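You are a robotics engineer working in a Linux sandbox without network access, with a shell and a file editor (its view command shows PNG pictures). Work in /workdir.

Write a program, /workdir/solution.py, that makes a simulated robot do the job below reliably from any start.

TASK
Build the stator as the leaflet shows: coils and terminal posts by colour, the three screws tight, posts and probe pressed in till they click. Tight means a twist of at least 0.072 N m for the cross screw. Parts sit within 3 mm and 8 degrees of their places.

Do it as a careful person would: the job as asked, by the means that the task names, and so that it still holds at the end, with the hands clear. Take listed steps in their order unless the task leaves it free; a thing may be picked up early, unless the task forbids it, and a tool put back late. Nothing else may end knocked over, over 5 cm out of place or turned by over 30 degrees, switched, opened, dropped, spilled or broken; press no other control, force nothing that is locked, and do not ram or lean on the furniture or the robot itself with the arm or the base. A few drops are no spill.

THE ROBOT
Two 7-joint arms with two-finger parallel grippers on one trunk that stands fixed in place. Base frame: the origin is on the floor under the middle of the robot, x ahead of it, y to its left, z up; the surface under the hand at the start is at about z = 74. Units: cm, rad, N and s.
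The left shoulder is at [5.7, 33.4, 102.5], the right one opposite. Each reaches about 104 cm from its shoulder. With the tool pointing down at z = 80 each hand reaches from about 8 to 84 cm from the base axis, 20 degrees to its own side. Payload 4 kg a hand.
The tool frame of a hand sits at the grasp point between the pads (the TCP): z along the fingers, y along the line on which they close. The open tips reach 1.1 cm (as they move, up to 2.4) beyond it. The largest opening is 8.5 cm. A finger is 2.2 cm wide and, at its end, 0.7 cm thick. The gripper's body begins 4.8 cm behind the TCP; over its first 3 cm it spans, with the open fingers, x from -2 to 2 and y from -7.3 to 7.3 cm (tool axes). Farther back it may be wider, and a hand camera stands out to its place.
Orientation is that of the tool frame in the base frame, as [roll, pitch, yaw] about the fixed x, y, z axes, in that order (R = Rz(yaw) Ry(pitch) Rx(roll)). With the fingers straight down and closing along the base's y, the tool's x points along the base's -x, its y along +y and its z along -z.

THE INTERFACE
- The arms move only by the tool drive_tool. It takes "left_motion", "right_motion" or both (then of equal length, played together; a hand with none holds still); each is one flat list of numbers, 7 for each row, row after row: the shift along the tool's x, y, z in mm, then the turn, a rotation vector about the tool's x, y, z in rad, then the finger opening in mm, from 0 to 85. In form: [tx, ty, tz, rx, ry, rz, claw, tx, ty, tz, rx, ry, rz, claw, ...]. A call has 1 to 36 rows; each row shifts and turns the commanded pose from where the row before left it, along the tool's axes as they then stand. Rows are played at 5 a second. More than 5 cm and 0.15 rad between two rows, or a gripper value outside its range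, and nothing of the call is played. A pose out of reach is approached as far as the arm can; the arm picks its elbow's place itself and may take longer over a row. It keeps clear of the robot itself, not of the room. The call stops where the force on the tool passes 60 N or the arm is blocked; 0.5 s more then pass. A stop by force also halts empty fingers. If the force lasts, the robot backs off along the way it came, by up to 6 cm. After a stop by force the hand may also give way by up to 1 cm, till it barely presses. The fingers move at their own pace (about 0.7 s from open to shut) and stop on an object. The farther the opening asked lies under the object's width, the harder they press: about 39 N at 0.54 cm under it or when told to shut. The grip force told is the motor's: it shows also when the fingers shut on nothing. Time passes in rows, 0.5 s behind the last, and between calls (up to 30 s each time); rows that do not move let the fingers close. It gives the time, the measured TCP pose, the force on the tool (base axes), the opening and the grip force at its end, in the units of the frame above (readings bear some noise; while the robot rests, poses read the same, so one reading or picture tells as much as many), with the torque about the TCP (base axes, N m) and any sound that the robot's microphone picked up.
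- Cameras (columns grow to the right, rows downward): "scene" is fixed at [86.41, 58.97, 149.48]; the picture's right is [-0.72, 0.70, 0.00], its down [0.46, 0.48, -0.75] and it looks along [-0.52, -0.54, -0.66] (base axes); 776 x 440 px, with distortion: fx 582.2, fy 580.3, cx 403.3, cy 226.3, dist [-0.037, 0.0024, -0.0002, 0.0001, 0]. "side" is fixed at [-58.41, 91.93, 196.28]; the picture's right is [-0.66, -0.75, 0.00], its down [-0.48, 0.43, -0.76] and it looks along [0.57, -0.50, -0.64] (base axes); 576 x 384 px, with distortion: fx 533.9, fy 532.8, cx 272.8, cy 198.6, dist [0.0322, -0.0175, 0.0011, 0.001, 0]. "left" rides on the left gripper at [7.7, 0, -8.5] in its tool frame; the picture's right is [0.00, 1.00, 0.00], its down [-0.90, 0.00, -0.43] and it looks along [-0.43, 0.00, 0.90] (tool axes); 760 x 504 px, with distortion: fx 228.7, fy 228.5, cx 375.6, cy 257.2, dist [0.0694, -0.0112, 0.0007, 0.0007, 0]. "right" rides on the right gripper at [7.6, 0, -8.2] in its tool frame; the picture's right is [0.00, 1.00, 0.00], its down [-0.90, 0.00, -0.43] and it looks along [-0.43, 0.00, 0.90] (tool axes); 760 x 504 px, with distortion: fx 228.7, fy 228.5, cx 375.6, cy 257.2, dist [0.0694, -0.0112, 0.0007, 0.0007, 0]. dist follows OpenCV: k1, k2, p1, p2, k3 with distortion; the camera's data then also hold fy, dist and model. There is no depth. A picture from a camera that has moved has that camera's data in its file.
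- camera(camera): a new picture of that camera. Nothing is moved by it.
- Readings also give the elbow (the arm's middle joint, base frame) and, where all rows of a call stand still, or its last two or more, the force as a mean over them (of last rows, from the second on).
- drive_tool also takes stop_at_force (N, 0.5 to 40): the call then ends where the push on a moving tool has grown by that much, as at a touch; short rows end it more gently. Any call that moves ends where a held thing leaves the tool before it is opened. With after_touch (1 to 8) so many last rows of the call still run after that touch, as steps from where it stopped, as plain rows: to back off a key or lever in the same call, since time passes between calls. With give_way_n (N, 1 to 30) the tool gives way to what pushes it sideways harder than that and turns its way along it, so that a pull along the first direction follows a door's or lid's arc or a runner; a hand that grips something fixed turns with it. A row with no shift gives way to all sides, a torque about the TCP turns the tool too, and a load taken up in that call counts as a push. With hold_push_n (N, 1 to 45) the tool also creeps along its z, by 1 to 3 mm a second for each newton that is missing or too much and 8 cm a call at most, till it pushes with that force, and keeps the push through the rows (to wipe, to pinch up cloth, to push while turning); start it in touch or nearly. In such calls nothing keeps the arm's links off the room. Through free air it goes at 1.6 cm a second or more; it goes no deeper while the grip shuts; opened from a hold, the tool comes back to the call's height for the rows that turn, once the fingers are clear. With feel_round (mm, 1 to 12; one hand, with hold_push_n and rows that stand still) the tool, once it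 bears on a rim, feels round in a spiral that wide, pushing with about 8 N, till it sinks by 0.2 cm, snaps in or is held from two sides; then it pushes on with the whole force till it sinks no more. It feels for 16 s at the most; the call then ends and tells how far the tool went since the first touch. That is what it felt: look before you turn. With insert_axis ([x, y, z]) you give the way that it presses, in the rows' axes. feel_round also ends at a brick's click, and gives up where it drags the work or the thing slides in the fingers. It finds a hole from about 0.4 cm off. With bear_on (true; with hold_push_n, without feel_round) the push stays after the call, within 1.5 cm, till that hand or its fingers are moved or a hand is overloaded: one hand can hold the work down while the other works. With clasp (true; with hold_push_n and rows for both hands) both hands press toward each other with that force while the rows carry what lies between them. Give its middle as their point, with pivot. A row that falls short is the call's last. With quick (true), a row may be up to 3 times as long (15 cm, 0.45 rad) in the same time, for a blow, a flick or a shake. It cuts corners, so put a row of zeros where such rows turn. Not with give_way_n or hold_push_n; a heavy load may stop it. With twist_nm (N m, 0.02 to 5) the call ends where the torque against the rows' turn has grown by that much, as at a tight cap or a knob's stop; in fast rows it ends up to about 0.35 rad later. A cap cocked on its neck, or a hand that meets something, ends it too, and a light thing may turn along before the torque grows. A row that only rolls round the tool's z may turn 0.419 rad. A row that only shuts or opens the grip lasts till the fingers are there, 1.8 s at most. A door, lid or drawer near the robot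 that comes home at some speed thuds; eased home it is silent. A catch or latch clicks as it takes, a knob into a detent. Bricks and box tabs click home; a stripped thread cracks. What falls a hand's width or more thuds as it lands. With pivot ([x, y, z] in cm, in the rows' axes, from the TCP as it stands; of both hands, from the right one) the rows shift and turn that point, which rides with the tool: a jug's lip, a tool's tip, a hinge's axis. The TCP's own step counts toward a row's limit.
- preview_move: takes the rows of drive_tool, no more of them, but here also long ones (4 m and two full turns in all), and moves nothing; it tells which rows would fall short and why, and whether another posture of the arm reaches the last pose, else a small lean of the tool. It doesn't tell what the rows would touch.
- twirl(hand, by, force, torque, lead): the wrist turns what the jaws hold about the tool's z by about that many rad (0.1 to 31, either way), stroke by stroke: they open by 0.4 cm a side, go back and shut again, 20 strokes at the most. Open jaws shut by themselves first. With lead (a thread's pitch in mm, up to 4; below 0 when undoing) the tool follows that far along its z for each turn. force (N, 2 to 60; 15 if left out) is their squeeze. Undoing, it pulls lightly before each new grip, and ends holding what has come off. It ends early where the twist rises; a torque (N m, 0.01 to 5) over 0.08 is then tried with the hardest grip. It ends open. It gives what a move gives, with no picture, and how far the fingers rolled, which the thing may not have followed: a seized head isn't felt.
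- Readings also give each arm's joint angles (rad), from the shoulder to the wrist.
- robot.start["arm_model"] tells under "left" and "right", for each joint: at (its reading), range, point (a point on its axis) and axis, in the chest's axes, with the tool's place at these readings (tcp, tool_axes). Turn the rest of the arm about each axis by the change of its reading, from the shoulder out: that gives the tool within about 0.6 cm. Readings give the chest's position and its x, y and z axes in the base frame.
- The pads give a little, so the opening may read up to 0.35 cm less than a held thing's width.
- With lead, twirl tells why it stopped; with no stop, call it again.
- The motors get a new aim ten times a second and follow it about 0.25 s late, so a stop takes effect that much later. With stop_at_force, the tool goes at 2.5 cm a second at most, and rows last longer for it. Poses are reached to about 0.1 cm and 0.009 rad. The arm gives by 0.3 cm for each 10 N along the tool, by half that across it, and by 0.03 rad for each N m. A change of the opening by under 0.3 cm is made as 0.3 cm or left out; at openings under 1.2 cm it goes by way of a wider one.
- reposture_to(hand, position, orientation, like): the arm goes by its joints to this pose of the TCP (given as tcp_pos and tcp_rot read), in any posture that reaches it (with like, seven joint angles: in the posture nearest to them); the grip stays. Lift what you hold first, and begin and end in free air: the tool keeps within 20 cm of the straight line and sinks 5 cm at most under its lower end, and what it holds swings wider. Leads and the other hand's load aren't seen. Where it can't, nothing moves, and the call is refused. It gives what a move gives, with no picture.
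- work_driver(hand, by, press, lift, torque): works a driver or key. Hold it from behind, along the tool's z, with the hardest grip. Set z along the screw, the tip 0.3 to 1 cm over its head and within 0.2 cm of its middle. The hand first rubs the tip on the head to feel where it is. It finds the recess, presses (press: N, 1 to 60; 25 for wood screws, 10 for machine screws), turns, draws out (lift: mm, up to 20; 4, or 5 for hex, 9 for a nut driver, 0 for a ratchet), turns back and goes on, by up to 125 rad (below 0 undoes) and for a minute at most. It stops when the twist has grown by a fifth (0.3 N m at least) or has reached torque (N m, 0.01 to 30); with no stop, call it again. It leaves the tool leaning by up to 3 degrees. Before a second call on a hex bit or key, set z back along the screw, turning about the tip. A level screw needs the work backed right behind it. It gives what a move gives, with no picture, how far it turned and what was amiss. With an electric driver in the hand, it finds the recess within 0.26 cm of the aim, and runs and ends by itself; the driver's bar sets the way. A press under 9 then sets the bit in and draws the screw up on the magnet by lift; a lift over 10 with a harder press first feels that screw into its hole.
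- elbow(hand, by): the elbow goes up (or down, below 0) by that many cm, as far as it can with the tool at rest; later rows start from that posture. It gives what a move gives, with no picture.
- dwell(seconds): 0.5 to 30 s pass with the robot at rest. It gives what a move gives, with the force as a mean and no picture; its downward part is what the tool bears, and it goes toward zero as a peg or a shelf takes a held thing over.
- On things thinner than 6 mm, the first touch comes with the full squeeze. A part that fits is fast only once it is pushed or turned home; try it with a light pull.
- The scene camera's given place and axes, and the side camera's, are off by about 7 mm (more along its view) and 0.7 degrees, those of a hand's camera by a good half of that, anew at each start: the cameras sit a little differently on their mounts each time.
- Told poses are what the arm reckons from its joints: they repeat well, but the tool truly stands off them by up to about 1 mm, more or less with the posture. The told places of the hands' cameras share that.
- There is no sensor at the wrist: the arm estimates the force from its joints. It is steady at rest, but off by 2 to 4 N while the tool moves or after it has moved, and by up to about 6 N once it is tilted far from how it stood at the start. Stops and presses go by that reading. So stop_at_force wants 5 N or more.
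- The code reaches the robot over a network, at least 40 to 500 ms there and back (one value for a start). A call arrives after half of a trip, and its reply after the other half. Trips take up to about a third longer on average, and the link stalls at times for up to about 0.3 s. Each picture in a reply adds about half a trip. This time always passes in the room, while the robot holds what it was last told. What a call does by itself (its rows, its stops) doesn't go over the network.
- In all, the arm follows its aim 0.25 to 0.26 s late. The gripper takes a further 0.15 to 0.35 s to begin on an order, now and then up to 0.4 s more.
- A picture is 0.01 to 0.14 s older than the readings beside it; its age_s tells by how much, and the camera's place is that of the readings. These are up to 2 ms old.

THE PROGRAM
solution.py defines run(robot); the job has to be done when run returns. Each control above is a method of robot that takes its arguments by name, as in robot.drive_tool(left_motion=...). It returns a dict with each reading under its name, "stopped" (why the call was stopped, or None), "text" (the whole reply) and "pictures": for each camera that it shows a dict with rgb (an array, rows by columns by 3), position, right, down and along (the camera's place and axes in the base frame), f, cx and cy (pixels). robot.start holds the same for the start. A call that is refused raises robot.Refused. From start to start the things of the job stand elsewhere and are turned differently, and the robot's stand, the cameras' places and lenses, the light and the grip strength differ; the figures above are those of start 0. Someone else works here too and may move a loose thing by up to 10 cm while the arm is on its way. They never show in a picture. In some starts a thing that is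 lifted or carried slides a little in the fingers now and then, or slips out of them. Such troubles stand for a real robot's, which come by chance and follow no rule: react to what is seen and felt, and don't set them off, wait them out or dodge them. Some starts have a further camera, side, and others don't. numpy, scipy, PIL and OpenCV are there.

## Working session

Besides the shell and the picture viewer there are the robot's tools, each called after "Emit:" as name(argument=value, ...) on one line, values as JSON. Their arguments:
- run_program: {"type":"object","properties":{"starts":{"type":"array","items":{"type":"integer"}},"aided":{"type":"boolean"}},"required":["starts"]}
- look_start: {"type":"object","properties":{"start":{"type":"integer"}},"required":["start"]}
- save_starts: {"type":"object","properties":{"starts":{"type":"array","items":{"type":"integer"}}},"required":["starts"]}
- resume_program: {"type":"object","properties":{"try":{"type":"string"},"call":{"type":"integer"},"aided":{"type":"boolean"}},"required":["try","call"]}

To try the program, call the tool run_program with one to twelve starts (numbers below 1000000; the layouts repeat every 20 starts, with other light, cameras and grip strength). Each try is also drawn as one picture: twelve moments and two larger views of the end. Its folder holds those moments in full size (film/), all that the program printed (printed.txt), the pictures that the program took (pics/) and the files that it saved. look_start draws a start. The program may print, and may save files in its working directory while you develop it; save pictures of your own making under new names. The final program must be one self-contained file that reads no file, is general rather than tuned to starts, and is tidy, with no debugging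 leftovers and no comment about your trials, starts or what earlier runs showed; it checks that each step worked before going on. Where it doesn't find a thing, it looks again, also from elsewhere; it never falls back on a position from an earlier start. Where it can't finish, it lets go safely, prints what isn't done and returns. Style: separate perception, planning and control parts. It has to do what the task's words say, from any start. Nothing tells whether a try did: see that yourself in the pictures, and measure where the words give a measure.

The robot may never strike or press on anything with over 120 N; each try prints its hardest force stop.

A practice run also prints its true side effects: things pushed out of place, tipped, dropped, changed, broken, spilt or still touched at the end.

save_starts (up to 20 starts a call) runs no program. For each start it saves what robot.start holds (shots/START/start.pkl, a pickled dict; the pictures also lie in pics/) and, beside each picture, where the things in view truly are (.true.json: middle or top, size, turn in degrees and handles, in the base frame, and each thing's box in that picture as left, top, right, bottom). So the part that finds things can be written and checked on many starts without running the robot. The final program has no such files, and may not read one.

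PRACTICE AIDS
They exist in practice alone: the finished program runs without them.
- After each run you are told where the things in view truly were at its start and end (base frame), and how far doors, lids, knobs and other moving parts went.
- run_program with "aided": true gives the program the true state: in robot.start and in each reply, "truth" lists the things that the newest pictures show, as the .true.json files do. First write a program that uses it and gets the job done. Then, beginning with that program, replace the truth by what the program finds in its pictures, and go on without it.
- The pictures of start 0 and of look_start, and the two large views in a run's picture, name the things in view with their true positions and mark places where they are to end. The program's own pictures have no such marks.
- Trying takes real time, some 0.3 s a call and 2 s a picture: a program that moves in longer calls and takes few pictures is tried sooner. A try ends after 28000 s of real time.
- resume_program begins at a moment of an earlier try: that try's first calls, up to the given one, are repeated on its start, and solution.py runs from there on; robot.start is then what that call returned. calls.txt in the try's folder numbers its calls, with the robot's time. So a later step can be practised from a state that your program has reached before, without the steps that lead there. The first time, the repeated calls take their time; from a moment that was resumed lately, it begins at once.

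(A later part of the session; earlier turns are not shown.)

```bash
cd /workdir && cat src/10_common.py src/20_views.py
```

```text
"""Builds the stator of the leaflet: six coils, the ring, three screws, three posts and the probe.

Units are cm, rad, N and s. Poses are 4 x 4 matrices, in the base frame unless said otherwise.
The file has five parts: geometry, perception, planning, control and the job.
"""
import contextlib
import copy
import heapq
import itertools
import re
import warnings
from collections import Counter
from dataclasses import dataclass, replace
from functools import partial

import cv2
import numpy as np
from scipy.spatial.transform import Rotation

# ======================================================================================
# Geometry: poses, and the shapes of the hand and the parts
# ======================================================================================

UP = np.array([0.0, 0.0, 1.0])
DOWN = np.diag([-1.0, 1.0, -1.0])
rad = np.radians


def frame(axes=np.eye(3), origin=(0, 0, 0)):
    pose = np.eye(4)
    pose[:3, :3] = axes
    pose[:3, 3] = origin
    return pose


def shift(x=0.0, y=0.0, z=0.0):
    return frame(origin=(x, y, z))


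def turn(x=0.0, y=0.0, z=0.0):
    return frame(cv2.Rodrigues(np.array([x, y, z], float))[0])


def step(six):
    """The pose of a shift and a rotation vector."""
    return shift(*six[:3]) @ turn(*six[3:])


def upright(x, y, z, yaw=0.0):
    return shift(x, y, z) @ turn(z=yaw)


def raised(pose, height):
    return shift(z=height) @ pose


def about(pivot, motion):
    """A motion carried out around a point."""
    return shift(*pivot) @ motion @ shift(*-np.asarray(pivot))


def leaned(pose, pivot, toward, angle):
    """The pose tipped about a pivot, so that what is above the pivot comes nearer to a point."""
    return about(pivot, turn(*(angle * unit(np.cross(UP, toward - pivot))))) @ pose


def along(axis, origin, hint=UP):
    """A frame with its z along the axis and its x as near to the hint as can be."""
    z = unit(axis)
    if abs(z @ unit(hint)) > 0.999:
        hint = np.roll(hint, 1)
    y = unit(np.cross(z, hint))
    return frame(np.c_[np.cross(y, z), y, z], origin)


def inverse(pose):
    return frame(pose[:3, :3].T, -pose[:3, :3].T @ pose[:3, 3])


def apply(pose, points):
    return np.asarray(points, float) @ pose[:3, :3].T + pose[:3, 3]


def unit(vectors):
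    vectors = np.asarray(vectors, float)
    return vectors / np.maximum(np.linalg.norm(vectors, axis=-1, keepdims=True), 1e-9)


def polar(radius, angle, z=0.0):
    return np.stack(np.broadcast_arrays(radius * np.cos(angle), radius * np.sin(angle), z), -1)


def wrap(angle):
    return (angle + np.pi) % (2 * np.pi) - np.pi


def yaw_of(pose):
    return np.arctan2(pose[1, 0], pose[0, 0])


def distance(a, b):
    """Level distance between points."""
    return np.linalg.norm(np.asarray(a, float)[..., :2] - np.asarray(b, float)[..., :2], axis=-1)


def angle_between(a, b):
    return np.arccos(np.clip(unit(a) @ unit(b), -1, 1))


def rotation_between(a, b):
    """The rotation vector from pose a to pose b, in the axes of a."""
    return Rotation.from_matrix(a[:3, :3].T @ b[:3, :3]).as_rotvec()


def apart(a, b):
    """Distance and angle between two poses."""
    return np.linalg.norm(a[:3, 3] - b[:3, 3]), np.linalg.norm(rotation_between(a, b))


def between(a, b, count):
    """Evenly spaced poses after a, up to b."""
    rotation = rotation_between(a, b)
    return [shift(*(t * (b[:3, 3] - a[:3, 3]))) @ a @ turn(*(t * rotation))
            for t in np.arange(1, count + 1) / count]


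def solid(outline, low, high):
    """The planes (normal, offset) of an upright prism over a convex anticlockwise outline."""
    outline = np.asarray(outline, float)[:, :2]
    sides = np.roll(outline, -1, 0) - outline
    normals = unit(np.c_[sides[:, 1], -sides[:, 0], np.zeros(len(sides))])
    return np.c_[np.r_[normals, [-UP, UP]], np.r_[(normals[:, :2] * outline).sum(1), -low, high]]


def box(low, high):
    return solid([high[:2], (low[0], high[1]), low[:2], (high[0], low[1])], low[2], high[2])


def drum(centre, radius, low, high):
    return solid(centre + polar(1.02 * radius, np.arange(12) * np.pi / 6), low, high)


def placed(pose, solids):
    turned = [planes[:, :3] @ pose[:3, :3].T for planes in solids]
    return [np.c_[normals, planes[:, 3] + normals @ pose[:3, 3]] for normals, planes in zip(turned, solids)]


def place_balls(poses, balls):
    poses = np.reshape(poses, (-1, 4, 4))
    centres = balls[:, :3] @ poses[:, :3, :3].transpose(0, 2, 1) + poses[:, None, :3, 3]
    return np.concatenate([centres, np.broadcast_to(balls[:, 3:], centres.shape[:2] + (1,))], 2)


def room_from(solids, points):
    """About how far each point lies outside the nearest solid."""
    room = np.full(np.shape(points)[:-1], np.inf)
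    for planes in solids:
        room = np.minimum(room, (points @ planes[:, :3].T - planes[:, 3]).max(-1))
    return room


def crosses(solids, eye, points, slack=0.0):
    """Which lines from the eye to the points pass through a solid."""
    ways = np.asarray(points, float) - eye
    crossed = np.zeros(ways.shape[:-1], bool)
    for planes in solids:
        rates = ways @ planes[:, :3].T
        times = (planes[:, 3] + slack - planes[:, :3] @ eye) / np.where(np.abs(rates) < 1e-9, 1e-9, rates)
        entering = rates <= -1e-9
        crossed |= np.where(entering, times, 0).max(-1) < np.where(entering, 1, times).min(-1).clip(max=1)
    return crossed


PAD_HALF_WIDTH, PAD_THICKNESS, PAD_LENGTH, WIDEST = 1.1, 0.72, 3.75, 8.5


def fingertip(gap):
    """How far the tips reach beyond the TCP at an opening."""
    return 2.42 + 0.869 * (np.sqrt(5.715 ** 2 - (gap / 2 - 0.364) ** 2) - 5.703)


# The housing's frame lies on the bench under the stator's axis, with the probe's pillar on x.
# Seated coils share that axis; the seated ring shares the frame, lifted onto the pillars.
PLATE_HALF, PLATE_TOP, RIM_TOP, PILLAR_TOP = 7.3, 1.2, 3.86, 6.5
POCKETS = {"red": rad([0, 180]), "yellow": rad([60, 240]), "blue": rad([120, 300])}
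EARS, EAR_CIRCLE = rad([35, 145, 270]), 6.1
SOCKETS = {"blue": rad(90), "red": rad(210), "yellow": rad(330)}
SOCKET_CIRCLE, SOCKET_TOP = 4.4, 1.87
PROBE_HOLE = np.array([6.3, 0.0, 5.45])
RING_INNER, RING_OUTER, RING_TOP = 3.51, 5.21, 0.8
COIL_INNER, COIL_OUTER, COIL_TOP, PIN_CIRCLE, PIN_TOP = 2.04, 4.63, 5.17, 4.3, 6.2
COIL_MIDDLE = np.array([3.3, 0.0, 3.0])
# A coil's yoke and shoe: inner and outer radius, half angle, and the heights between which the caps lie.
YOKE = (3.89, COIL_OUTER, rad(26.6), (0, 0.55, 4.32, COIL_TOP))
SHOE = (COIL_INNER, 2.35, rad(24.5), (0, 0.6, 4.3, 4.95))
COIL_WIDTH, COIL_GRIP, COIL_SEAT = 2.77, 3.4, 1.3
RACK_LENGTH, RACK_WIDTH, RACK_TOP, RACK_FLOOR = 24.7, 3.4, 1.3, 0.4
RACK_HOLES = np.array([(3.6 * k, 0, RACK_TOP) for k in range(-3, 4)])
LEAFLET_WIDTH, LEAFLET_FOOT, LEAFLET_TOP = 42.0, np.array([-9.4, 0, 0]), np.array([5.4, 0, 26.5])
BENCH, BENCH_COLOUR = 74.0, (0.81, 1.0, 0.86)


@dataclass(frozen=True)
class Peg:
    """A turned part. Its frame has the origin at the tip and z towards the head.

    A section is (from, to, radius, material). Waist is where a hand grips it crosswise, and neck is
    how far the fingertips reach down when a hand takes it by the head. It lies with its middle
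    at a height above the bench, and tilted by lean.
    """
    name: str
    sections: tuple
    waist: float
    neck: float
    height: float = 0.7
    lean: float = 0.0

    @property
    def length(self):
        return self.sections[-1][1]

    @property
    def radius(self):
        return max(section[2] for section in self.sections)

    @property
    def middle(self):
        return np.array([0.0, 0.0, self.length / 2])

    def width(self, first, last):
        """The greatest diameter between two heights."""
        return 2 * max(radius for low, high, radius, _ in self.sections if low < last and high > first)


SCREW = Peg("screw", ((0, 1.6, 0.21, "steel"), (1.6, 2.0, 0.43, "steel")), 0.05, 1.5, 0.335, rad(9))
PROBE = Peg("probe", ((0, 2.4, 0.28, "steel"), (2.4, 3.0, 0.7, "steel"), (3.0, 5.4, 0.62, "green")), 1.05, 4.4)
POSTS = {colour: Peg(colour + " post", ((0, 0.9, 0.25, "brass"), (0.9, 2.5, 0.7, colour),
                                        (2.5, 2.75, 0.45, "brass"), (2.75, 3.4, 0.25, "brass")), -0.33, 1.35)
         for colour in SOCKETS}
DRIVER = Peg("screwdriver", ((0, 1.5, 0.27, "dark"), (1.5, 10.2, 0.27, "steel"), (10.2, 12.7, 1.33, "yellow"),
                             (12.7, 14.5, 1.36, "dark"), (14.5, 18.85, 1.62, "dark"), (18.85, 20.4, 1.68, "yellow")),
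             12.3, 13.8, 1.17, rad(3.3))


class Setback(Exception):
    """A step didn't work; it may be tried again."""


class Refusal(Setback):
    """The robot wouldn't make a move."""


class Missing(Setback):
    """A thing isn't anywhere to be seen."""


class Lost(Setback):
    """A thing has got away, from where it was last."""

    def __init__(self, thing):
        super().__init__(f"the {thing.kind.name} has got away")
        self.thing = thing


# ======================================================================================
# Perception: pictures, coarse search by colour, fine fit to edges
# ======================================================================================

CONTRASTS = {"red": (1, -0.7, -0.3), "yellow": (0.6, 0.4, -1), "brass": (0.6, 0.4, -1),
             "blue": (-0.7, -0.3, 1), "green": (-0.7, 1, -0.3), "copper": (1, -0.2, -0.6),
             "pale": (0.35, 0.35, 0.35), "dark": (-0.35, -0.35, -0.35), "grey": (0.6, -1.3, 0.6),
             "steel": (0, 0, 0)}


def ramp(values, zero, one):
    return np.clip((values - zero) / (one - zero), 0, 1)


def hand_solids(gap):
    """The parts of a hand that hide things from a camera, in the tool frame."""
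    tip, half = fingertip(gap), gap / 2
    finger = [((-1.1, half + 0.03, tip - PAD_LENGTH), (1.1, half + 0.67, tip - 0.35)),
              ((-0.7, half + 0.03, tip - 1), (0.7, half + 0.67, tip - 0.03)),
              ((-1.5, half + 0.1, tip - 6), (1.5, half + 2.3, tip - 3.3)),
              ((-2.0, half + 0.1, -9), (2.0, 7.4, tip - 4.9))]
    mirrored = [((a[0], -b[1], a[2]), (b[0], -a[1], b[2])) for a, b in finger]
    return [box(*corners) for corners in finger + mirrored + [((-3.8, -4.3, -16), (2.6, 4.3, -4.7))]]


class Mount:
    """Where a hand's camera sits on the tool as told, by how much that is off, and its white balance."""

    def __init__(self):
        self.readings, self.error, self.gains = [], np.zeros(6), np.ones(3, np.float32)

    def tool_for(self, camera, tool):
        """The tool's pose by way of the camera's, which is told more finely."""
        self.readings.append(inverse(tool) @ camera)
        mean = np.mean(self.readings, 0)
        return camera @ inverse(frame(Rotation.from_matrix(mean[:3, :3]).as_matrix(), mean[:3, 3]))


class View:
    """A picture from a hand's camera, with the means to relate it to the room."""

    def __init__(self, picture, tool, gap, mount):
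        axes = np.c_[picture["right"], picture["down"], picture["along"]]
        self.told = frame(Rotation.from_matrix(axes).as_matrix(), picture["position"])
        self.tool, self.gap, self.mount = mount.tool_for(self.told, tool), gap, mount
        self.screens = placed(self.tool, hand_solids(gap))
        self.rgb = np.asarray(picture["rgb"])
        self.size = np.array(self.rgb.shape[1::-1])
        self.focal = np.array([picture["f"], picture.get("fy", picture["f"])])
        self.centre = np.array([picture["cx"], picture["cy"]])
        self.distortion = np.array(picture.get("dist", np.zeros(5)), float)
        self.maps, self.mask = {}, None

    @property
    def image(self):
        if "image" not in self.maps:
            self.maps["image"] = brightened(self.rgb * self.mount.gains)
        return self.maps["image"]

    @property
    def camera(self):
        return self.told @ step(self.mount.error)

    @property
    def eye(self):
        return self.camera[:3, 3]

    def pixels(self, local):
        """Where points given in the camera's frame show; far off if they don't."""
        depth = np.maximum(local[..., 2], 1e-3)
        x, y = local[..., 0] / depth, local[..., 1] / depth
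        k1, k2, p1, p2, k3 = self.distortion
        squared = np.minimum(x * x + y * y, 4.0)
        scale = 1 + squared * (k1 + squared * (k2 + squared * k3))
        bent = np.stack([x * scale + 2 * p1 * x * y + p2 * (squared + 2 * x * x),
                         y * scale + 2 * p2 * x * y + p1 * (squared + 2 * y * y)], -1)
        return bent * self.focal + self.centre

    def project(self, points):
        return self.pixels(apply(inverse(self.camera), points))

    def rays(self, pixels):
        pixels = np.asarray(pixels, float)
        local = np.ones(pixels.shape[:-1] + (3,))
        local[..., :2] = (pixels - self.centre) / self.focal
        for _ in range(6):
            local[..., :2] += 0.85 * (pixels - self.pixels(local)) / self.focal
        return local @ self.camera[:3, :3].T

    def on_plane(self, pixels, height):
        rays = self.rays(pixels)
        return self.eye + rays * ((height - self.eye[2]) / np.minimum(rays[..., 2], -1e-3))[..., None]

    def behind(self, solids):
        """The same view, with more things in the way."""
        view = copy.copy(self)
        view.screens, view.mask = self.screens + list(solids), None
        return view

    def sees(self, points, slack=0.0):
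        """Which points lie in the picture with nothing in front of them."""
        pixels = self.project(points)
        return ((pixels > 3) & (pixels < self.size - 4)).all(-1) & ~crosses(self.screens, self.eye, points, slack)

    @property
    def clear(self):
        """Which pixels look past all that is in the way."""
        if self.mask is None:
            grid = np.stack(np.meshgrid(*(np.arange(1.5, n, 4) for n in self.size)), -1)
            hidden = crosses(self.screens, self.eye, self.eye + 90 * self.rays(grid), 0.08)
            self.mask = cv2.resize(1 - hidden.astype(np.uint8), tuple(self.size), interpolation=cv2.INTER_NEAREST)
        return self.mask

    def material(self, name):
        """How much each pixel looks like a material, from 0 to 255."""
        if name not in self.maps:
            self.maps.update({key: (255 * values).astype(np.uint8)
                              for key, values in material_maps(self.image).items()})
        return self.maps[name]

    def shows(self, name, pixels):
        """How much some pixels look like a material, from 0 to 1; "not ..." is the opposite."""
        if name.startswith("not "):
            return 1 - self.shows(name[4:], pixels)
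        return self.sample(self.material(name), pixels) / 255

    def sample(self, image, pixels, method=cv2.INTER_LINEAR):
        flat = np.clip(pixels, -10, 5000).astype(np.float32).reshape(-1, 2)
        padded = np.resize(flat, (-(-len(flat) // 256), 256, 2))
        values = cv2.remap(image, padded, None, method, borderMode=cv2.BORDER_REPLICATE)
        return values.reshape((-1,) + image.shape[2:])[:len(flat)].reshape(pixels.shape[:-1] + image.shape[2:])


def greenness(image):
    return 1 - (image[..., 0] + image[..., 2]) / (2 * image[..., 1] + 1)


def brightened(rgb):
    """The picture, smoothed, and made brighter if the bench looks dim."""
    image = cv2.GaussianBlur(rgb.astype(np.float32), (0, 0), 0.5)
    pixels = image[::6, ::6].reshape(-1, 3)
    bench = pixels[(np.abs(greenness(pixels) - 0.2) < 0.1) & (pixels.argmax(1) == 1), 1]
    return image * float(np.clip(175 / np.median(bench), 1, 1.5)) if len(bench) > 500 else image


def material_maps(image):
    hue, saturation, value = cv2.split(cv2.cvtColor(image, cv2.COLOR_RGB2HSV))
    green = greenness(image)

    def hued(middle, half):
        return ramp(np.abs((hue - middle + 180) % 360 - 180), half + 8, half) * ramp(value, 35, 65)

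    vivid = ramp(saturation, 0.25, 0.42)
    bench = (ramp(np.abs(hue - 135), 60, 45) * ramp(green, 0.06, 0.12) * ramp(green, 0.42, 0.34)
             * ramp(value, 50, 80))
    grey = ramp(saturation, 0.3, 0.18) * ramp(green, 0.12, 0.06)
    glaring = hued(62, 16) * ramp(saturation, 0.15, 0.25) * ramp(value, 215, 240)
    return {"red": hued(358, 10) * vivid, "yellow": np.maximum(hued(52, 9) * vivid, glaring),
            "blue": hued(214, 14) * vivid,
            "green": hued(130, 16) * ramp(green, 0.32, 0.42), "copper": hued(22, 11) * vivid,
            "brass": np.maximum(hued(48, 18) * ramp(saturation, 0.1, 0.25), 0.4 * grey), "bench": bench, "grey": grey,
            "pale": ramp(value, 160, 205) * grey, "dark": ramp(value, 150, 115) * (1 - bench),
            "steel": ramp(saturation, 0.3, 0.2) * ramp(green, 0.15, 0.08)}


@dataclass
class Pattern:
    """Groups of points on a part with the material that shows there; a search starts at the anchors."""
    anchor: str
    anchors: np.ndarray
    marks: list
    yaws: int = 36

    @property
    def size(self):
        return max(np.abs(points[:, :2]).max() for _, points in self.marks)


def agreement(views, pattern, places, floor):
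    """How well a pattern fits at each place (x, y, yaw) on a floor, from 0 to 1."""
    cos, sin = np.cos(places[:, 2:]), np.sin(places[:, 2:])
    logs = []
    for material, points in pattern.marks:
        x, y, z = np.transpose(points)
        spots = np.stack(np.broadcast_arrays(
            places[:, :1] + cos * x - sin * y, places[:, 1:2] + sin * x + cos * y, floor + z), -1)
        seen = matched = 0
        for view in views:
            pixels = view.project(spots)
            clear = 1.0 * view.sample(view.clear, pixels) * ((pixels > 0) & (pixels < view.size)).all(-1)
            seen, matched = seen + clear, matched + clear * view.shows(material, pixels)
        values = (matched + 0.3 * np.maximum(1 - seen, 0)) / np.maximum(seen, 1)
        logs.append(np.log(0.04 + 0.96 * values.mean(1)))
    return np.exp(np.mean(logs, 0))


def climb(views, pattern, place, floor, stride=0.4):
    """The best place near a given one, with its agreement."""
    moves = np.array(list(itertools.product((0, -1, 1), repeat=3)), float)
    moves[:, 2] /= pattern.size
    while True:
        places = place + stride * moves
        scores = agreement(views, pattern, places, floor)
        best = np.argmax(scores)
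        if scores[best] > scores[0] + 1e-3:
            place = places[best]
        elif stride > 0.06:
            stride /= 2
        else:
            return scores[0], place


def search(view, pattern, floor, allowed, most=1):
    """The best places of a pattern in a view, as (agreement, pose), best first."""
    rows, columns = np.nonzero(view.material(pattern.anchor) * view.clear > 127)
    spots = view.on_plane(np.c_[columns, rows], floor + pattern.anchors[0, 2])
    spots = spots[allowed(spots)]
    if not len(spots):
        return []
    for cell in (0.35, 0.5, 0.7, 1.0, 1.4, 2.0, 2.8):
        _, groups, counts = np.unique(np.floor(spots[:, :2] / cell), axis=0, return_inverse=True,
                                      return_counts=True)
        if len(counts) * len(pattern.anchors) <= 350:
            break
    spots = np.c_[[np.bincount(groups.ravel(), spots[:, k]) / counts for k in (0, 1)]].T
    yaws = np.arange(pattern.yaws) * 2 * np.pi / pattern.yaws
    places = np.concatenate([np.c_[spots - apply(turn(z=yaw), anchor)[:2], np.full(len(spots), yaw)]
                             for yaw in yaws for anchor in pattern.anchors])
    scores = agreement([view], pattern, places, floor)
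    climbed = []
    for _ in range(4 + 3 * most):
        best = np.argmax(scores)
        if scores[best] < 0.15:
            break
        climbed.append(climb([view], pattern, places[best], floor))
        scores[(distance(places, places[best]) < pattern.size / 3)
               & (np.abs(wrap(places[:, 2] - places[best, 2])) < 0.6)] = 0
    found = []
    for score, (x, y, yaw) in sorted(climbed, key=lambda pair: -pair[0]):
        if all(distance((x, y), pose[:3, 3]) > 0.7 * pattern.size for _, pose in found):
            found.append((score, upright(x, y, floor, yaw)))
    return found[:most]


@dataclass
class Edges:
    """Points on edges. Seen along its tangent, each has its material on the left."""
    points: np.ndarray
    tangents: np.ndarray
    contrasts: np.ndarray

    def __getitem__(self, chosen):
        return Edges(self.points[chosen], self.tangents[chosen], self.contrasts[chosen])

    def moved(self, pose):
        return Edges(apply(pose, self.points), self.tangents @ pose[:3, :3].T, self.contrasts)


def joined(edges):
    return Edges(*(np.concatenate([getattr(part, name) for part in edges])
                   for name in ("points", "tangents", "contrasts")))


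def arc(material, centre, radius, count, first=0.0, last=2 * np.pi):
    angles = first + (np.arange(count) + 0.5) / count * (last - first)
    return Edges(centre + polar(radius, angles), polar(np.sign(last - first), angles + np.pi / 2),
                 np.tile(CONTRASTS[material], (count, 1)))


def line(material, first, last, count):
    first, last = np.asarray(first, float), np.asarray(last, float)
    return Edges(first + (np.arange(count)[:, None] + 0.5) / count * (last - first),
                 np.tile(unit(last - first), (count, 1)), np.tile(CONTRASTS[material], (count, 1)))


def find_edges(view, pixels, normals, contrasts, reach):
    """How far along each normal the likeliest edge lies, in pixels, and how sure that is."""
    offsets = np.arange(-reach - 1, reach + 1.01, 0.5)
    profiles = view.sample(view.image, pixels[:, None] + offsets[:, None] * normals[:, None], cv2.INTER_CUBIC)
    drops = profiles[:, :-2] - profiles[:, 2:]
    response = np.where(contrasts.any(1)[:, None], (drops * contrasts[:, None]).sum(2),
                        0.6 * np.linalg.norm(drops, axis=2))
    middle, offsets = response[:, 1:-1], offsets[2:-2]
    peaks = np.maximum(middle, 0) * (middle >= response[:, :-2]) * (middle >= response[:, 2:])
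    best = np.argmax(peaks * np.exp(-0.5 * (offsets / reach) ** 2), 1)
    rows = np.arange(len(best))
    before, at, after = (response[rows, best + k] for k in range(3))
    fraction = np.clip(0.5 * (before - after) / np.minimum(before - 2 * at + after, -1e-6), -1, 1)
    return offsets[best] + 0.5 * fraction, ramp(peaks[rows, best], 3, 16)


def refine(sightings, spreads, reaches, first=0.0):
    """Finds the numbers that lay outlines onto the edges in pictures.

    A sighting is (view, outline, placing, hidden): placing maps the numbers to the outline's pose in the
    camera's frame, and hidden says whether hands can hide it. Spreads tell how far from zero the numbers
    may be, and first where to begin. Gives the numbers, the share of edge points that then fit, and
    how sure each number is.
    """
    spreads = np.asarray(spreads, float)
    free = np.flatnonzero(spreads)
    numbers, share, sureness = np.zeros(len(spreads)) + first, 0.0, spreads.copy()
    for reach in reaches:
        slopes, offsets, weights = [], [], []
        for view, outline, placing, hidden in sightings:
            pose = placing(numbers)
            edges = outline(inverse(pose)[:3, 3])
            if hidden:
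                edges = edges[view.sees(apply(view.camera @ pose, edges.points), 0.04)]
            if not len(edges.points):
                continue
            pixels = view.pixels(apply(pose, edges.points))
            tangents = unit(view.pixels(apply(pose, edges.points + 0.01 * edges.tangents)) - pixels)
            normals = tangents[:, ::-1] * [-1, 1]
            nudged = [view.pixels(apply(placing(numbers + 1e-4 * np.eye(len(numbers))[k]), edges.points))
                      for k in free]
            slopes.append(((np.array(nudged) - pixels) * normals).sum(2).T / 1e-4)
            offset, weight = find_edges(view, pixels, normals, edges.contrasts, reach)
            offsets.append(offset)
            weights.append(weight)
        if sum(map(len, offsets)) < 6:
            return numbers, 0.0, spreads
        slopes, offsets, weights = map(np.concatenate, (slopes, offsets, weights))
        prior, change = np.diag((0.7 / spreads[free]) ** 2), np.zeros(len(free))
        for scale in np.geomspace(reach, 0.15 + 0.15 * reach, 8):
            robust = weights / (1 + ((offsets - slopes @ change) / scale) ** 2)
            system = slopes.T @ (slopes * robust[:, None]) + prior
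            change = np.linalg.solve(system, slopes.T @ (robust * offsets) - prior @ numbers[free])
        numbers[free] += change
        share = np.mean(weights * (np.abs(offsets - slopes @ change) < 0.9))
        sureness[free] = 0.7 * np.sqrt(np.diag(np.linalg.inv(system)))
    return numbers, share, sureness


@dataclass
class Fit:
    pose: np.ndarray
    share: float
    sureness: np.ndarray


def fit(views, outline, pose, spreads, reaches=(5, 3, 2, 1.5), pivot=None):
    """Moves a pose, along and about the pivot's axes, till its outline fits the views."""
    pivot = shift(*pose[:3, 3]) if pivot is None else pivot
    rest = inverse(pivot) @ pose
    sightings = [(view, outline, lambda six, lead=inverse(view.camera) @ pivot: lead @ step(six) @ rest, True)
                 for view in views]
    six, share, sureness = refine(sightings, spreads, reaches)
    return Fit(pivot @ step(six) @ rest, share, sureness)
```

```bash
cd /workdir && cat src/22_shapes.py
```

```text
# An outline gives the edges of a thing, in its own frame, as they show from an eye in that frame.

def faces_eye(edges, eye):
    """For the edges of a top face: whether the wall below them can be seen."""
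    return (np.cross(edges.tangents, UP) * (eye - edges.points)).sum(1) > 0


def silhouette(edges, eye, depth):
    """A top face's edges, moved to the wall's foot where the wall shows."""
    return Edges(edges.points - depth * faces_eye(edges, eye)[:, None] * UP, edges.tangents, edges.contrasts)


def lit_top(edges, eye):
    """A coloured top face's edges; against its own wall it stands out only by being brighter."""
    return Edges(edges.points, edges.tangents,
                 np.where(faces_eye(edges, eye)[:, None], CONTRASTS["pale"], edges.contrasts))


def sector(material, inner, outer, height, first, last, count):
    return joined([arc(material, height * UP, outer, count, first, last),
                   arc(material, height * UP, inner, count, last, first),
                   line(material, polar(inner, first, height), polar(outer, first, height), 3),
                   line(material, polar(outer, last, height), polar(inner, last, height), 3)])


def plate_outline(eye):
    """What shows of the housing at every stage."""
    edges = [arc("pale", PROBE_HOLE, 0.8, 16), arc("dark", PROBE_HOLE, 0.3, 8)]
    for quarter in range(4):
        ends = apply(turn(z=quarter * np.pi / 2), [[PLATE_HALF, -5, PLATE_TOP], [PLATE_HALF, 5, PLATE_TOP]])
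        edges.append(silhouette(line("grey", *ends, 8), eye, PLATE_TOP))
    return joined(edges)


def housing_outline(eye):
    edges = [plate_outline(eye), arc("pale", 2.56 * UP, 1.8, 24)]
    for centre in polar(EAR_CIRCLE, EARS, PILLAR_TOP):
        edges += [arc("pale", centre, 0.7, 20), arc("dark", centre, 0.26, 10)]
    for colour, angles in POCKETS.items():
        for angle in angles:
            edges += [sector(colour, 4.67, 5.31, RIM_TOP, angle - rad(11.9), angle + rad(11.9), 3),
                      arc("pale", RIM_TOP * UP, 5.31, 6, angle + rad(14), angle + rad(46)),
                      arc("pale", RIM_TOP * UP, 4.67, 6, angle + rad(46), angle + rad(14))]
    return joined(edges)


def ring_outline(eye):
    top = RING_TOP * UP
    walls = [arc("dark", top, RING_INNER, 30, 2 * np.pi, 0)]
    edges = []
    for angle in EARS:
        walls += [arc("dark", top, RING_OUTER, 5, angle + rad(a), angle + rad(a + 22)) for a in (16, 76)]
        walls.append(arc("dark", polar(EAR_CIRCLE, angle, RING_TOP), 0.8, 10, angle - 1.4, angle + 1.4))
    for colour, angle in SOCKETS.items():
        centre = polar(SOCKET_CIRCLE, angle, SOCKET_TOP)
        edges += [lit_top(arc(colour, centre, 0.755, 18), eye), arc("dark", centre, 0.267, 10)]
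    for centre in polar(PIN_CIRCLE, np.arange(6) * np.pi / 3, RING_TOP + 0.02):
        edges.append(arc("copper", centre, 0.52, 12))
    return joined(edges + [silhouette(joined(walls), eye, RING_TOP)])


def coil_outline(colour):
    """The coloured caps of yoke and shoe; towards the winding only their tops stand out."""
    caps, tops = [], []
    for open_side, wound_side, top, depth, half, count in ((COIL_OUTER, 3.89, COIL_TOP, 0.85, rad(26.6), 14),
                                                           (COIL_INNER, 2.35, 4.95, 0.65, -rad(24.5), 8)):
        ends = [line(colour, polar(wound_side, -half, top), polar(open_side, -half, top), 6),
                line(colour, polar(open_side, half, top), polar(wound_side, half, top), 6)]
        caps.append((joined([arc(colour, top * UP, open_side, count, -half, half)] + ends), depth))
        tops.append(arc(colour, top * UP, wound_side, count, half, -half))
    return lambda eye: joined([lit_top(joined(tops), eye)] + [silhouette(cap, eye, depth) for cap, depth in caps])


def bow(inner, outer, half):
    """The corners of a piece of a ring, anticlockwise."""
    fan = np.linspace(-half, half, 4)
    return np.r_[polar(outer, fan), polar(inner, fan[::-1])]


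COIL_CORNERS = np.r_[bow(*YOKE[:3]), bow(*SHOE[:3])]


def prism_edges(material, corners, low, high, free, eye):
    """The border of what shows of an upright prism. Free tells which of its foot and top aren't covered."""
    following = np.roll(corners, -1, 0)
    walls = 1 * ((np.cross(following - corners, UP) * (eye - corners)).sum(1) > 0)
    foot, top = free[0] and eye[2] < low, free[1] and eye[2] > high
    lines = [(a + low * UP, b + low * UP, wall - foot) for a, b, wall in zip(corners, following, walls)]
    lines += [(a + high * UP, b + high * UP, top - wall) for a, b, wall in zip(corners, following, walls)]
    lines += [(a + low * UP, a + high * UP, sense) for a, sense in zip(corners, np.roll(walls, 1) - walls)]
    return joined([line(material, *(a, b)[::sense], int(2 + 2.5 * np.linalg.norm(b - a)))
                   for a, b, sense in lines if sense])


def toppled_outline(colour):
    """A coil's four caps and its pin, as they show from any side."""
    body = [box((2.3, -0.95, 0.3), (3.85, 0.95, 4.7))]
    for inner, outer, half, heights in (YOKE, SHOE):
        body += [solid(bow(inner, outer, half)[[k, k + 1, 6 - k, 7 - k]], 0, heights[3]) for k in range(3)]
    pin = circle(0.17, 4, 0) + polar(PIN_CIRCLE, 0)
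    caps = [(bow(*shape), *heights[k:k + 2], (k == 0, k == 2)) for *shape, heights in (YOKE, SHOE) for k in (0, 2)]
    hulls = [solid(corners[[0, 1, 2, 3, 4, 7]], low, high) for corners, low, high, _ in caps]

    def outline(eye):
        edges = [prism_edges("brass", pin, COIL_TOP + 0.15, PIN_TOP, (False, True), eye)] * 3
        for cap, twin in zip(caps, np.roll(hulls, 2, 0)):
            border = prism_edges(colour, *cap, eye)
            edges.append(border[~crosses([twin], eye, 2 * border.points - eye, 0.05)])
        edges = joined(edges)
        return edges[~crosses(body, eye, edges.points + 0.15 * unit(eye - edges.points))]
    return outline


def peg_outline(peg):
    def outline(eye):
        sight = unit(peg.middle - eye)
        side = unit(np.cross(sight, UP))
        lengthwise = np.cross(side, sight)
        parts = []
        for index, (first, last, radius, material) in enumerate(peg.sections):
            count = int(2 + 6 * (last - first))
            across = np.arctan2(side[1], side[0])
            sense = np.sign(np.cross(UP, side) @ lengthwise) * np.pi
            edges = joined([line(material, radius * side + first * UP, radius * side + last * UP, count),
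                            line(material, last * UP - radius * side, first * UP - radius * side, count),
                            arc(material, last * UP, radius, int(3 + 10 * radius), across, across + sense),
                            arc(material, first * UP, radius, int(3 + 10 * radius), across + sense,
                                across + 2 * sense)])
            keep = np.ones(len(edges.points), bool)
            for other, (low, high, wide, stuff) in enumerate(peg.sections):
                if other != index and ((other - index) * sight[2] < 0 or stuff == material):
                    half = np.sqrt(np.maximum(wide ** 2 - (edges.points @ side) ** 2, 0))
                    place, bulge = edges.points @ lengthwise, half * abs(sight[2]) + 0.03
                    keep &= ~((half > 0.05) & (place > low * lengthwise[2] - bulge)
                              & (place < high * lengthwise[2] + bulge))
            parts.append(edges[keep])
        return joined(parts)
    return outline


def driver_outline(eye):
    """The driver's edges, but for where it is pointed or rounded."""
    edges = peg_outline(DRIVER)(eye)
    heights = edges.points[:, 2]
    return edges[~np.any([(low < heights) & (heights < high)
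                          for low, high in ((-1, 0.5), (10.1, 11), (12.75, 14.8), (19.5, 21))], 0)]


def bit_outline(eye):
    """The end of the driver's shaft, which looks dark from the hand that holds it."""
    radius, toward = DRIVER.sections[0][2], np.arctan2(eye[1], eye[0])
    side = polar(radius, toward + np.pi / 2)
    return joined([line("dark", side + 0.6 * UP, side + 5 * UP, 12), line("dark", 5 * UP - side, 0.6 * UP - side, 12),
                   arc("dark", 0.5 * UP, radius, 8, toward - 0.8, toward + 0.8)])


def rack_outline(eye):
    corners = np.array([(1, 1, 0), (-1, 1, 0), (-1, -1, 0), (1, -1, 0)]) * [RACK_LENGTH / 2, RACK_WIDTH / 2, 0]
    corners[:, 2] = RACK_TOP
    sides = [line("pale", corners[k], corners[k + 1], 16) for k in (0, 2)]
    return joined(sides + [arc("dark", hole, 0.22, 8) for hole in RACK_HOLES])


def leaflet_outline(eye):
    corners = on_leaflet((0, 0.5), (1, -1))[[2, 0, 1, 3]]
    return joined([line("pale", corners[k], corners[k + 1], count) for k, count in enumerate((8, 30, 8))])


def pads_outline(gap):
    tip, half = fingertip(gap), gap / 2 + 0.03
    corners = [((1.1, half + 0.12, tip - 0.373), (1.1, half + 0.55, tip - 0.373), 4),
               ((1.1, half + 0.637, tip - 0.6), (1.1, half + 0.637, tip - 1.15), 5),
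               ((-0.6, half, tip), (0.6, half, tip), 6),
               ((-1.11, half, tip - 3.5), (-1.11, half, tip - 0.8), 14)]
    mirror = np.array([1, -1, 1])
    edges = joined([line("dark", last, first, count) for first, last, count in corners]
                   + [line("dark", mirror * first, mirror * last, count) for first, last, count in corners])
    return lambda eye: edges


def grid(xs, ys, z):
    return np.array([(x, y, z) for x in xs for y in ys], float)


def circle(radius, count, z):
    return polar(radius, np.arange(count) * 2 * np.pi / count, z)


def around(centres, radius, count=4):
    return (np.reshape(centres, (-1, 1, 3)) + circle(radius, count, 0)).reshape(-1, 3)


def housing_pattern(empty):
    tops = np.r_[polar(EAR_CIRCLE, EARS, PILLAR_TOP), [PROBE_HOLE]]
    marks = [("pale", around(top, 0.48)) for top in tops]
    marks += [("grey", polar(8.4, rad([45, 135, 315]), PLATE_TOP)), ("not pale", around(tops, 1.1))]
    if not empty:
        return Pattern("pale", tops[:3], marks + [("not pale", tops), ("not bench", circle(6.6, 12, 1.2))], 90)
    for colour, angles in POCKETS.items():
        marks += [(colour, polar(5.0, angle + rad([-6, 0, 6]), RIM_TOP)) for angle in angles]
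    return Pattern("blue", polar(5.0, POCKETS["blue"], RIM_TOP), marks, 72)


def ring_pattern():
    marks = [(colour, around(polar(SOCKET_CIRCLE, angle, SOCKET_TOP), 0.5)) for colour, angle in SOCKETS.items()]
    marks += [("dark", polar(PIN_CIRCLE, rad([30, 150, 270]), RING_TOP)),
              ("dark", polar(5.6, EARS, RING_TOP)),
              ("copper", around(circle(PIN_CIRCLE, 6, RING_TOP), 0.38))]
    return Pattern("blue", polar(SOCKET_CIRCLE, SOCKETS["blue"], SOCKET_TOP)[None], marks, 72)


def coil_pattern(colour):
    fan = rad(np.linspace(-22, 22, 5))
    beside = np.r_[polar(4.3, rad([-38, 38]), COIL_TOP), polar(2.2, rad([-50, 50]), 4.95),
                   polar(5.6, fan[::2], COIL_TOP), polar(1.0, fan[2:3], 4.95)]
    marks = [(colour, polar(4.26, fan[:2], COIL_TOP)), (colour, polar(4.26, fan[3:], COIL_TOP)),
             (colour, polar(2.2, fan, 4.95)), ("not " + colour, beside),
             ("copper", polar(3.1, fan[1:4], 4.7)), ("not bench", polar(3.3, 0, np.array([1.0, 2.5, 4.0])))]
    return Pattern(colour, polar(4.26, 0, COIL_TOP)[None], marks)


def toppled(down):
    """A coil's pose on the bench, below its middle, when it lies on the side at an angle. Its pin is towards x."""
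    pose = turn(y=np.pi / 2) @ turn(z=-down) @ shift(*-COIL_MIDDLE)
    return raised(pose, -apply(pose, COIL_CORNERS)[:, 2].min())


def toppled_pattern(colour, down):
    """The caps with the iron between them, on what faces up, and the pin on one end only."""
    pose, marks = toppled(down), []
    for inner, outer, half, heights in (YOKE, SHOE):
        skin = np.r_[polar(inner, half * np.linspace(-0.8, 0.8, 5)), polar(outer, half * np.linspace(-0.8, 0.8, 5)),
                     polar((inner + outer) / 2, np.array([-half, half]))]
        skin = skin[np.argsort(-apply(pose, skin)[:, 2])[:4]]
        if apply(pose, skin)[:, 2].max() > 1.4:
            marks += [(colour, skin + np.mean(cap) * UP) for cap in (heights[2:], heights[:2])]
            iron = np.concatenate([skin + z * UP for z in (1.1, 2.5, 3.8)])
            marks += [("not bench", iron), ("not " + colour, iron)]
    pin = polar(PIN_CIRCLE, 0, np.array([5.7, 5.95]))
    marks += [("not bench", pin), ("bench", polar(PIN_CIRCLE, rad([-15, 0, 15]), -1.2))]
    marks = [(material, apply(pose, points)) for material, points in marks]
    return Pattern(colour, marks[0][1].mean(0)[None], marks)


def lying(peg):
    """A lying peg's pose in a frame on the bench below its middle, with x towards its head."""
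    return shift(z=peg.height) @ turn(y=np.pi / 2 - peg.lean) @ shift(z=-peg.length / 2)


def peg_pattern(peg):
    marks, beside = [], []
    for first, last, radius, material in peg.sections:
        lengths = first + (last - first) * np.array([0.2, 0.5, 0.8])
        marks.append((material, [(0, y * radius, z) for z in lengths for y in (-0.5, 0, 0.5)]))
        beside += [(0, y * (radius + 0.35), lengths[1]) for y in (-1, 1)]
    main = max(peg.sections, key=lambda section: (section[1] - section[0]) * section[2])[3]
    marks += [("bench", beside), ("bench", [(0, 0, -0.55), (0, 0, peg.length + 0.7)]), ("not " + main, beside)]
    marks = [(material, apply(lying(peg), points)) for material, points in marks]
    anchor = next(points.mean(0) for material, points in marks if material == main)
    return Pattern(main, anchor[None], marks, 24)


def upended_pattern():
    """A screw that stands on its head."""
    head, beside = circle(0.27, 8, 0.4), circle(0.8, 12, 0.2)
    return Pattern("steel", 0.6 * UP[None], [("steel", head), ("steel", np.array([[1.0], [1.4], [1.8]]) * UP),
                                             ("bench", beside), ("not steel", beside)], 1)


def driver_pattern():
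    def strip(heights, sides):
        return apply(lying(DRIVER), [(0, y, z) for z in heights for y in sides])

    marks = [("yellow", strip((10.9, 11.9), (-0.7, 0, 0.7))), ("dark", strip((13.9, 15.8, 17.8), (-0.9, 0, 0.9))),
             ("yellow", strip((19.8,), (-0.9, 0, 0.9))), ("bench", strip((1, 4, 7), (-1.0, 1.0))),
             ("not dark", strip((11.4, 16), (-2.6, 2.6))), ("not bench", strip((0.9, 3, 5.5, 8), (0,)))]
    return Pattern("yellow", marks[0][1].mean(0)[None], marks, 60)


def rack_pattern():
    lengths = np.linspace(-1, 1, 9) * (RACK_LENGTH / 2 - 0.6)
    marks = [("pale", grid(half, (-1.1, 1.1), RACK_TOP)) for half in (lengths[:2], lengths[2:7], lengths[7:])]
    marks += [("bench", grid(lengths, (y,), 0.6)) for y in (-2.9, 2.9)]
    marks += [("not pale", grid((x,), (-1, 0, 1), 0.6)) for x in (-14.6, 14.6)]
    return Pattern("pale", np.array([[0, 0, RACK_TOP]]), marks, 60)


def on_leaflet(ups, sides):
    """Points on the leaflet's face: a share of the way up, and a share of the way to either side."""
    return np.array([LEAFLET_FOOT + up * (LEAFLET_TOP - LEAFLET_FOOT) + [0, side * LEAFLET_WIDTH / 2, 0]
                     for up in ups for side in sides])


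def leaflet_pattern():
    across = np.linspace(-0.9, 0.9, 7)
    marks = [("pale", on_leaflet((0.04,), across)), ("bench", on_leaflet((0,), across) - [1.3, 0, 0])]
    for side in (-1, 1):
        marks += [("pale", on_leaflet((0.05, 0.2, 0.4), (0.94 * side,))),
                  ("bench", on_leaflet((0.02, 0.06), (1.08 * side,)))]
    return Pattern("pale", marks[0][1], marks)
```

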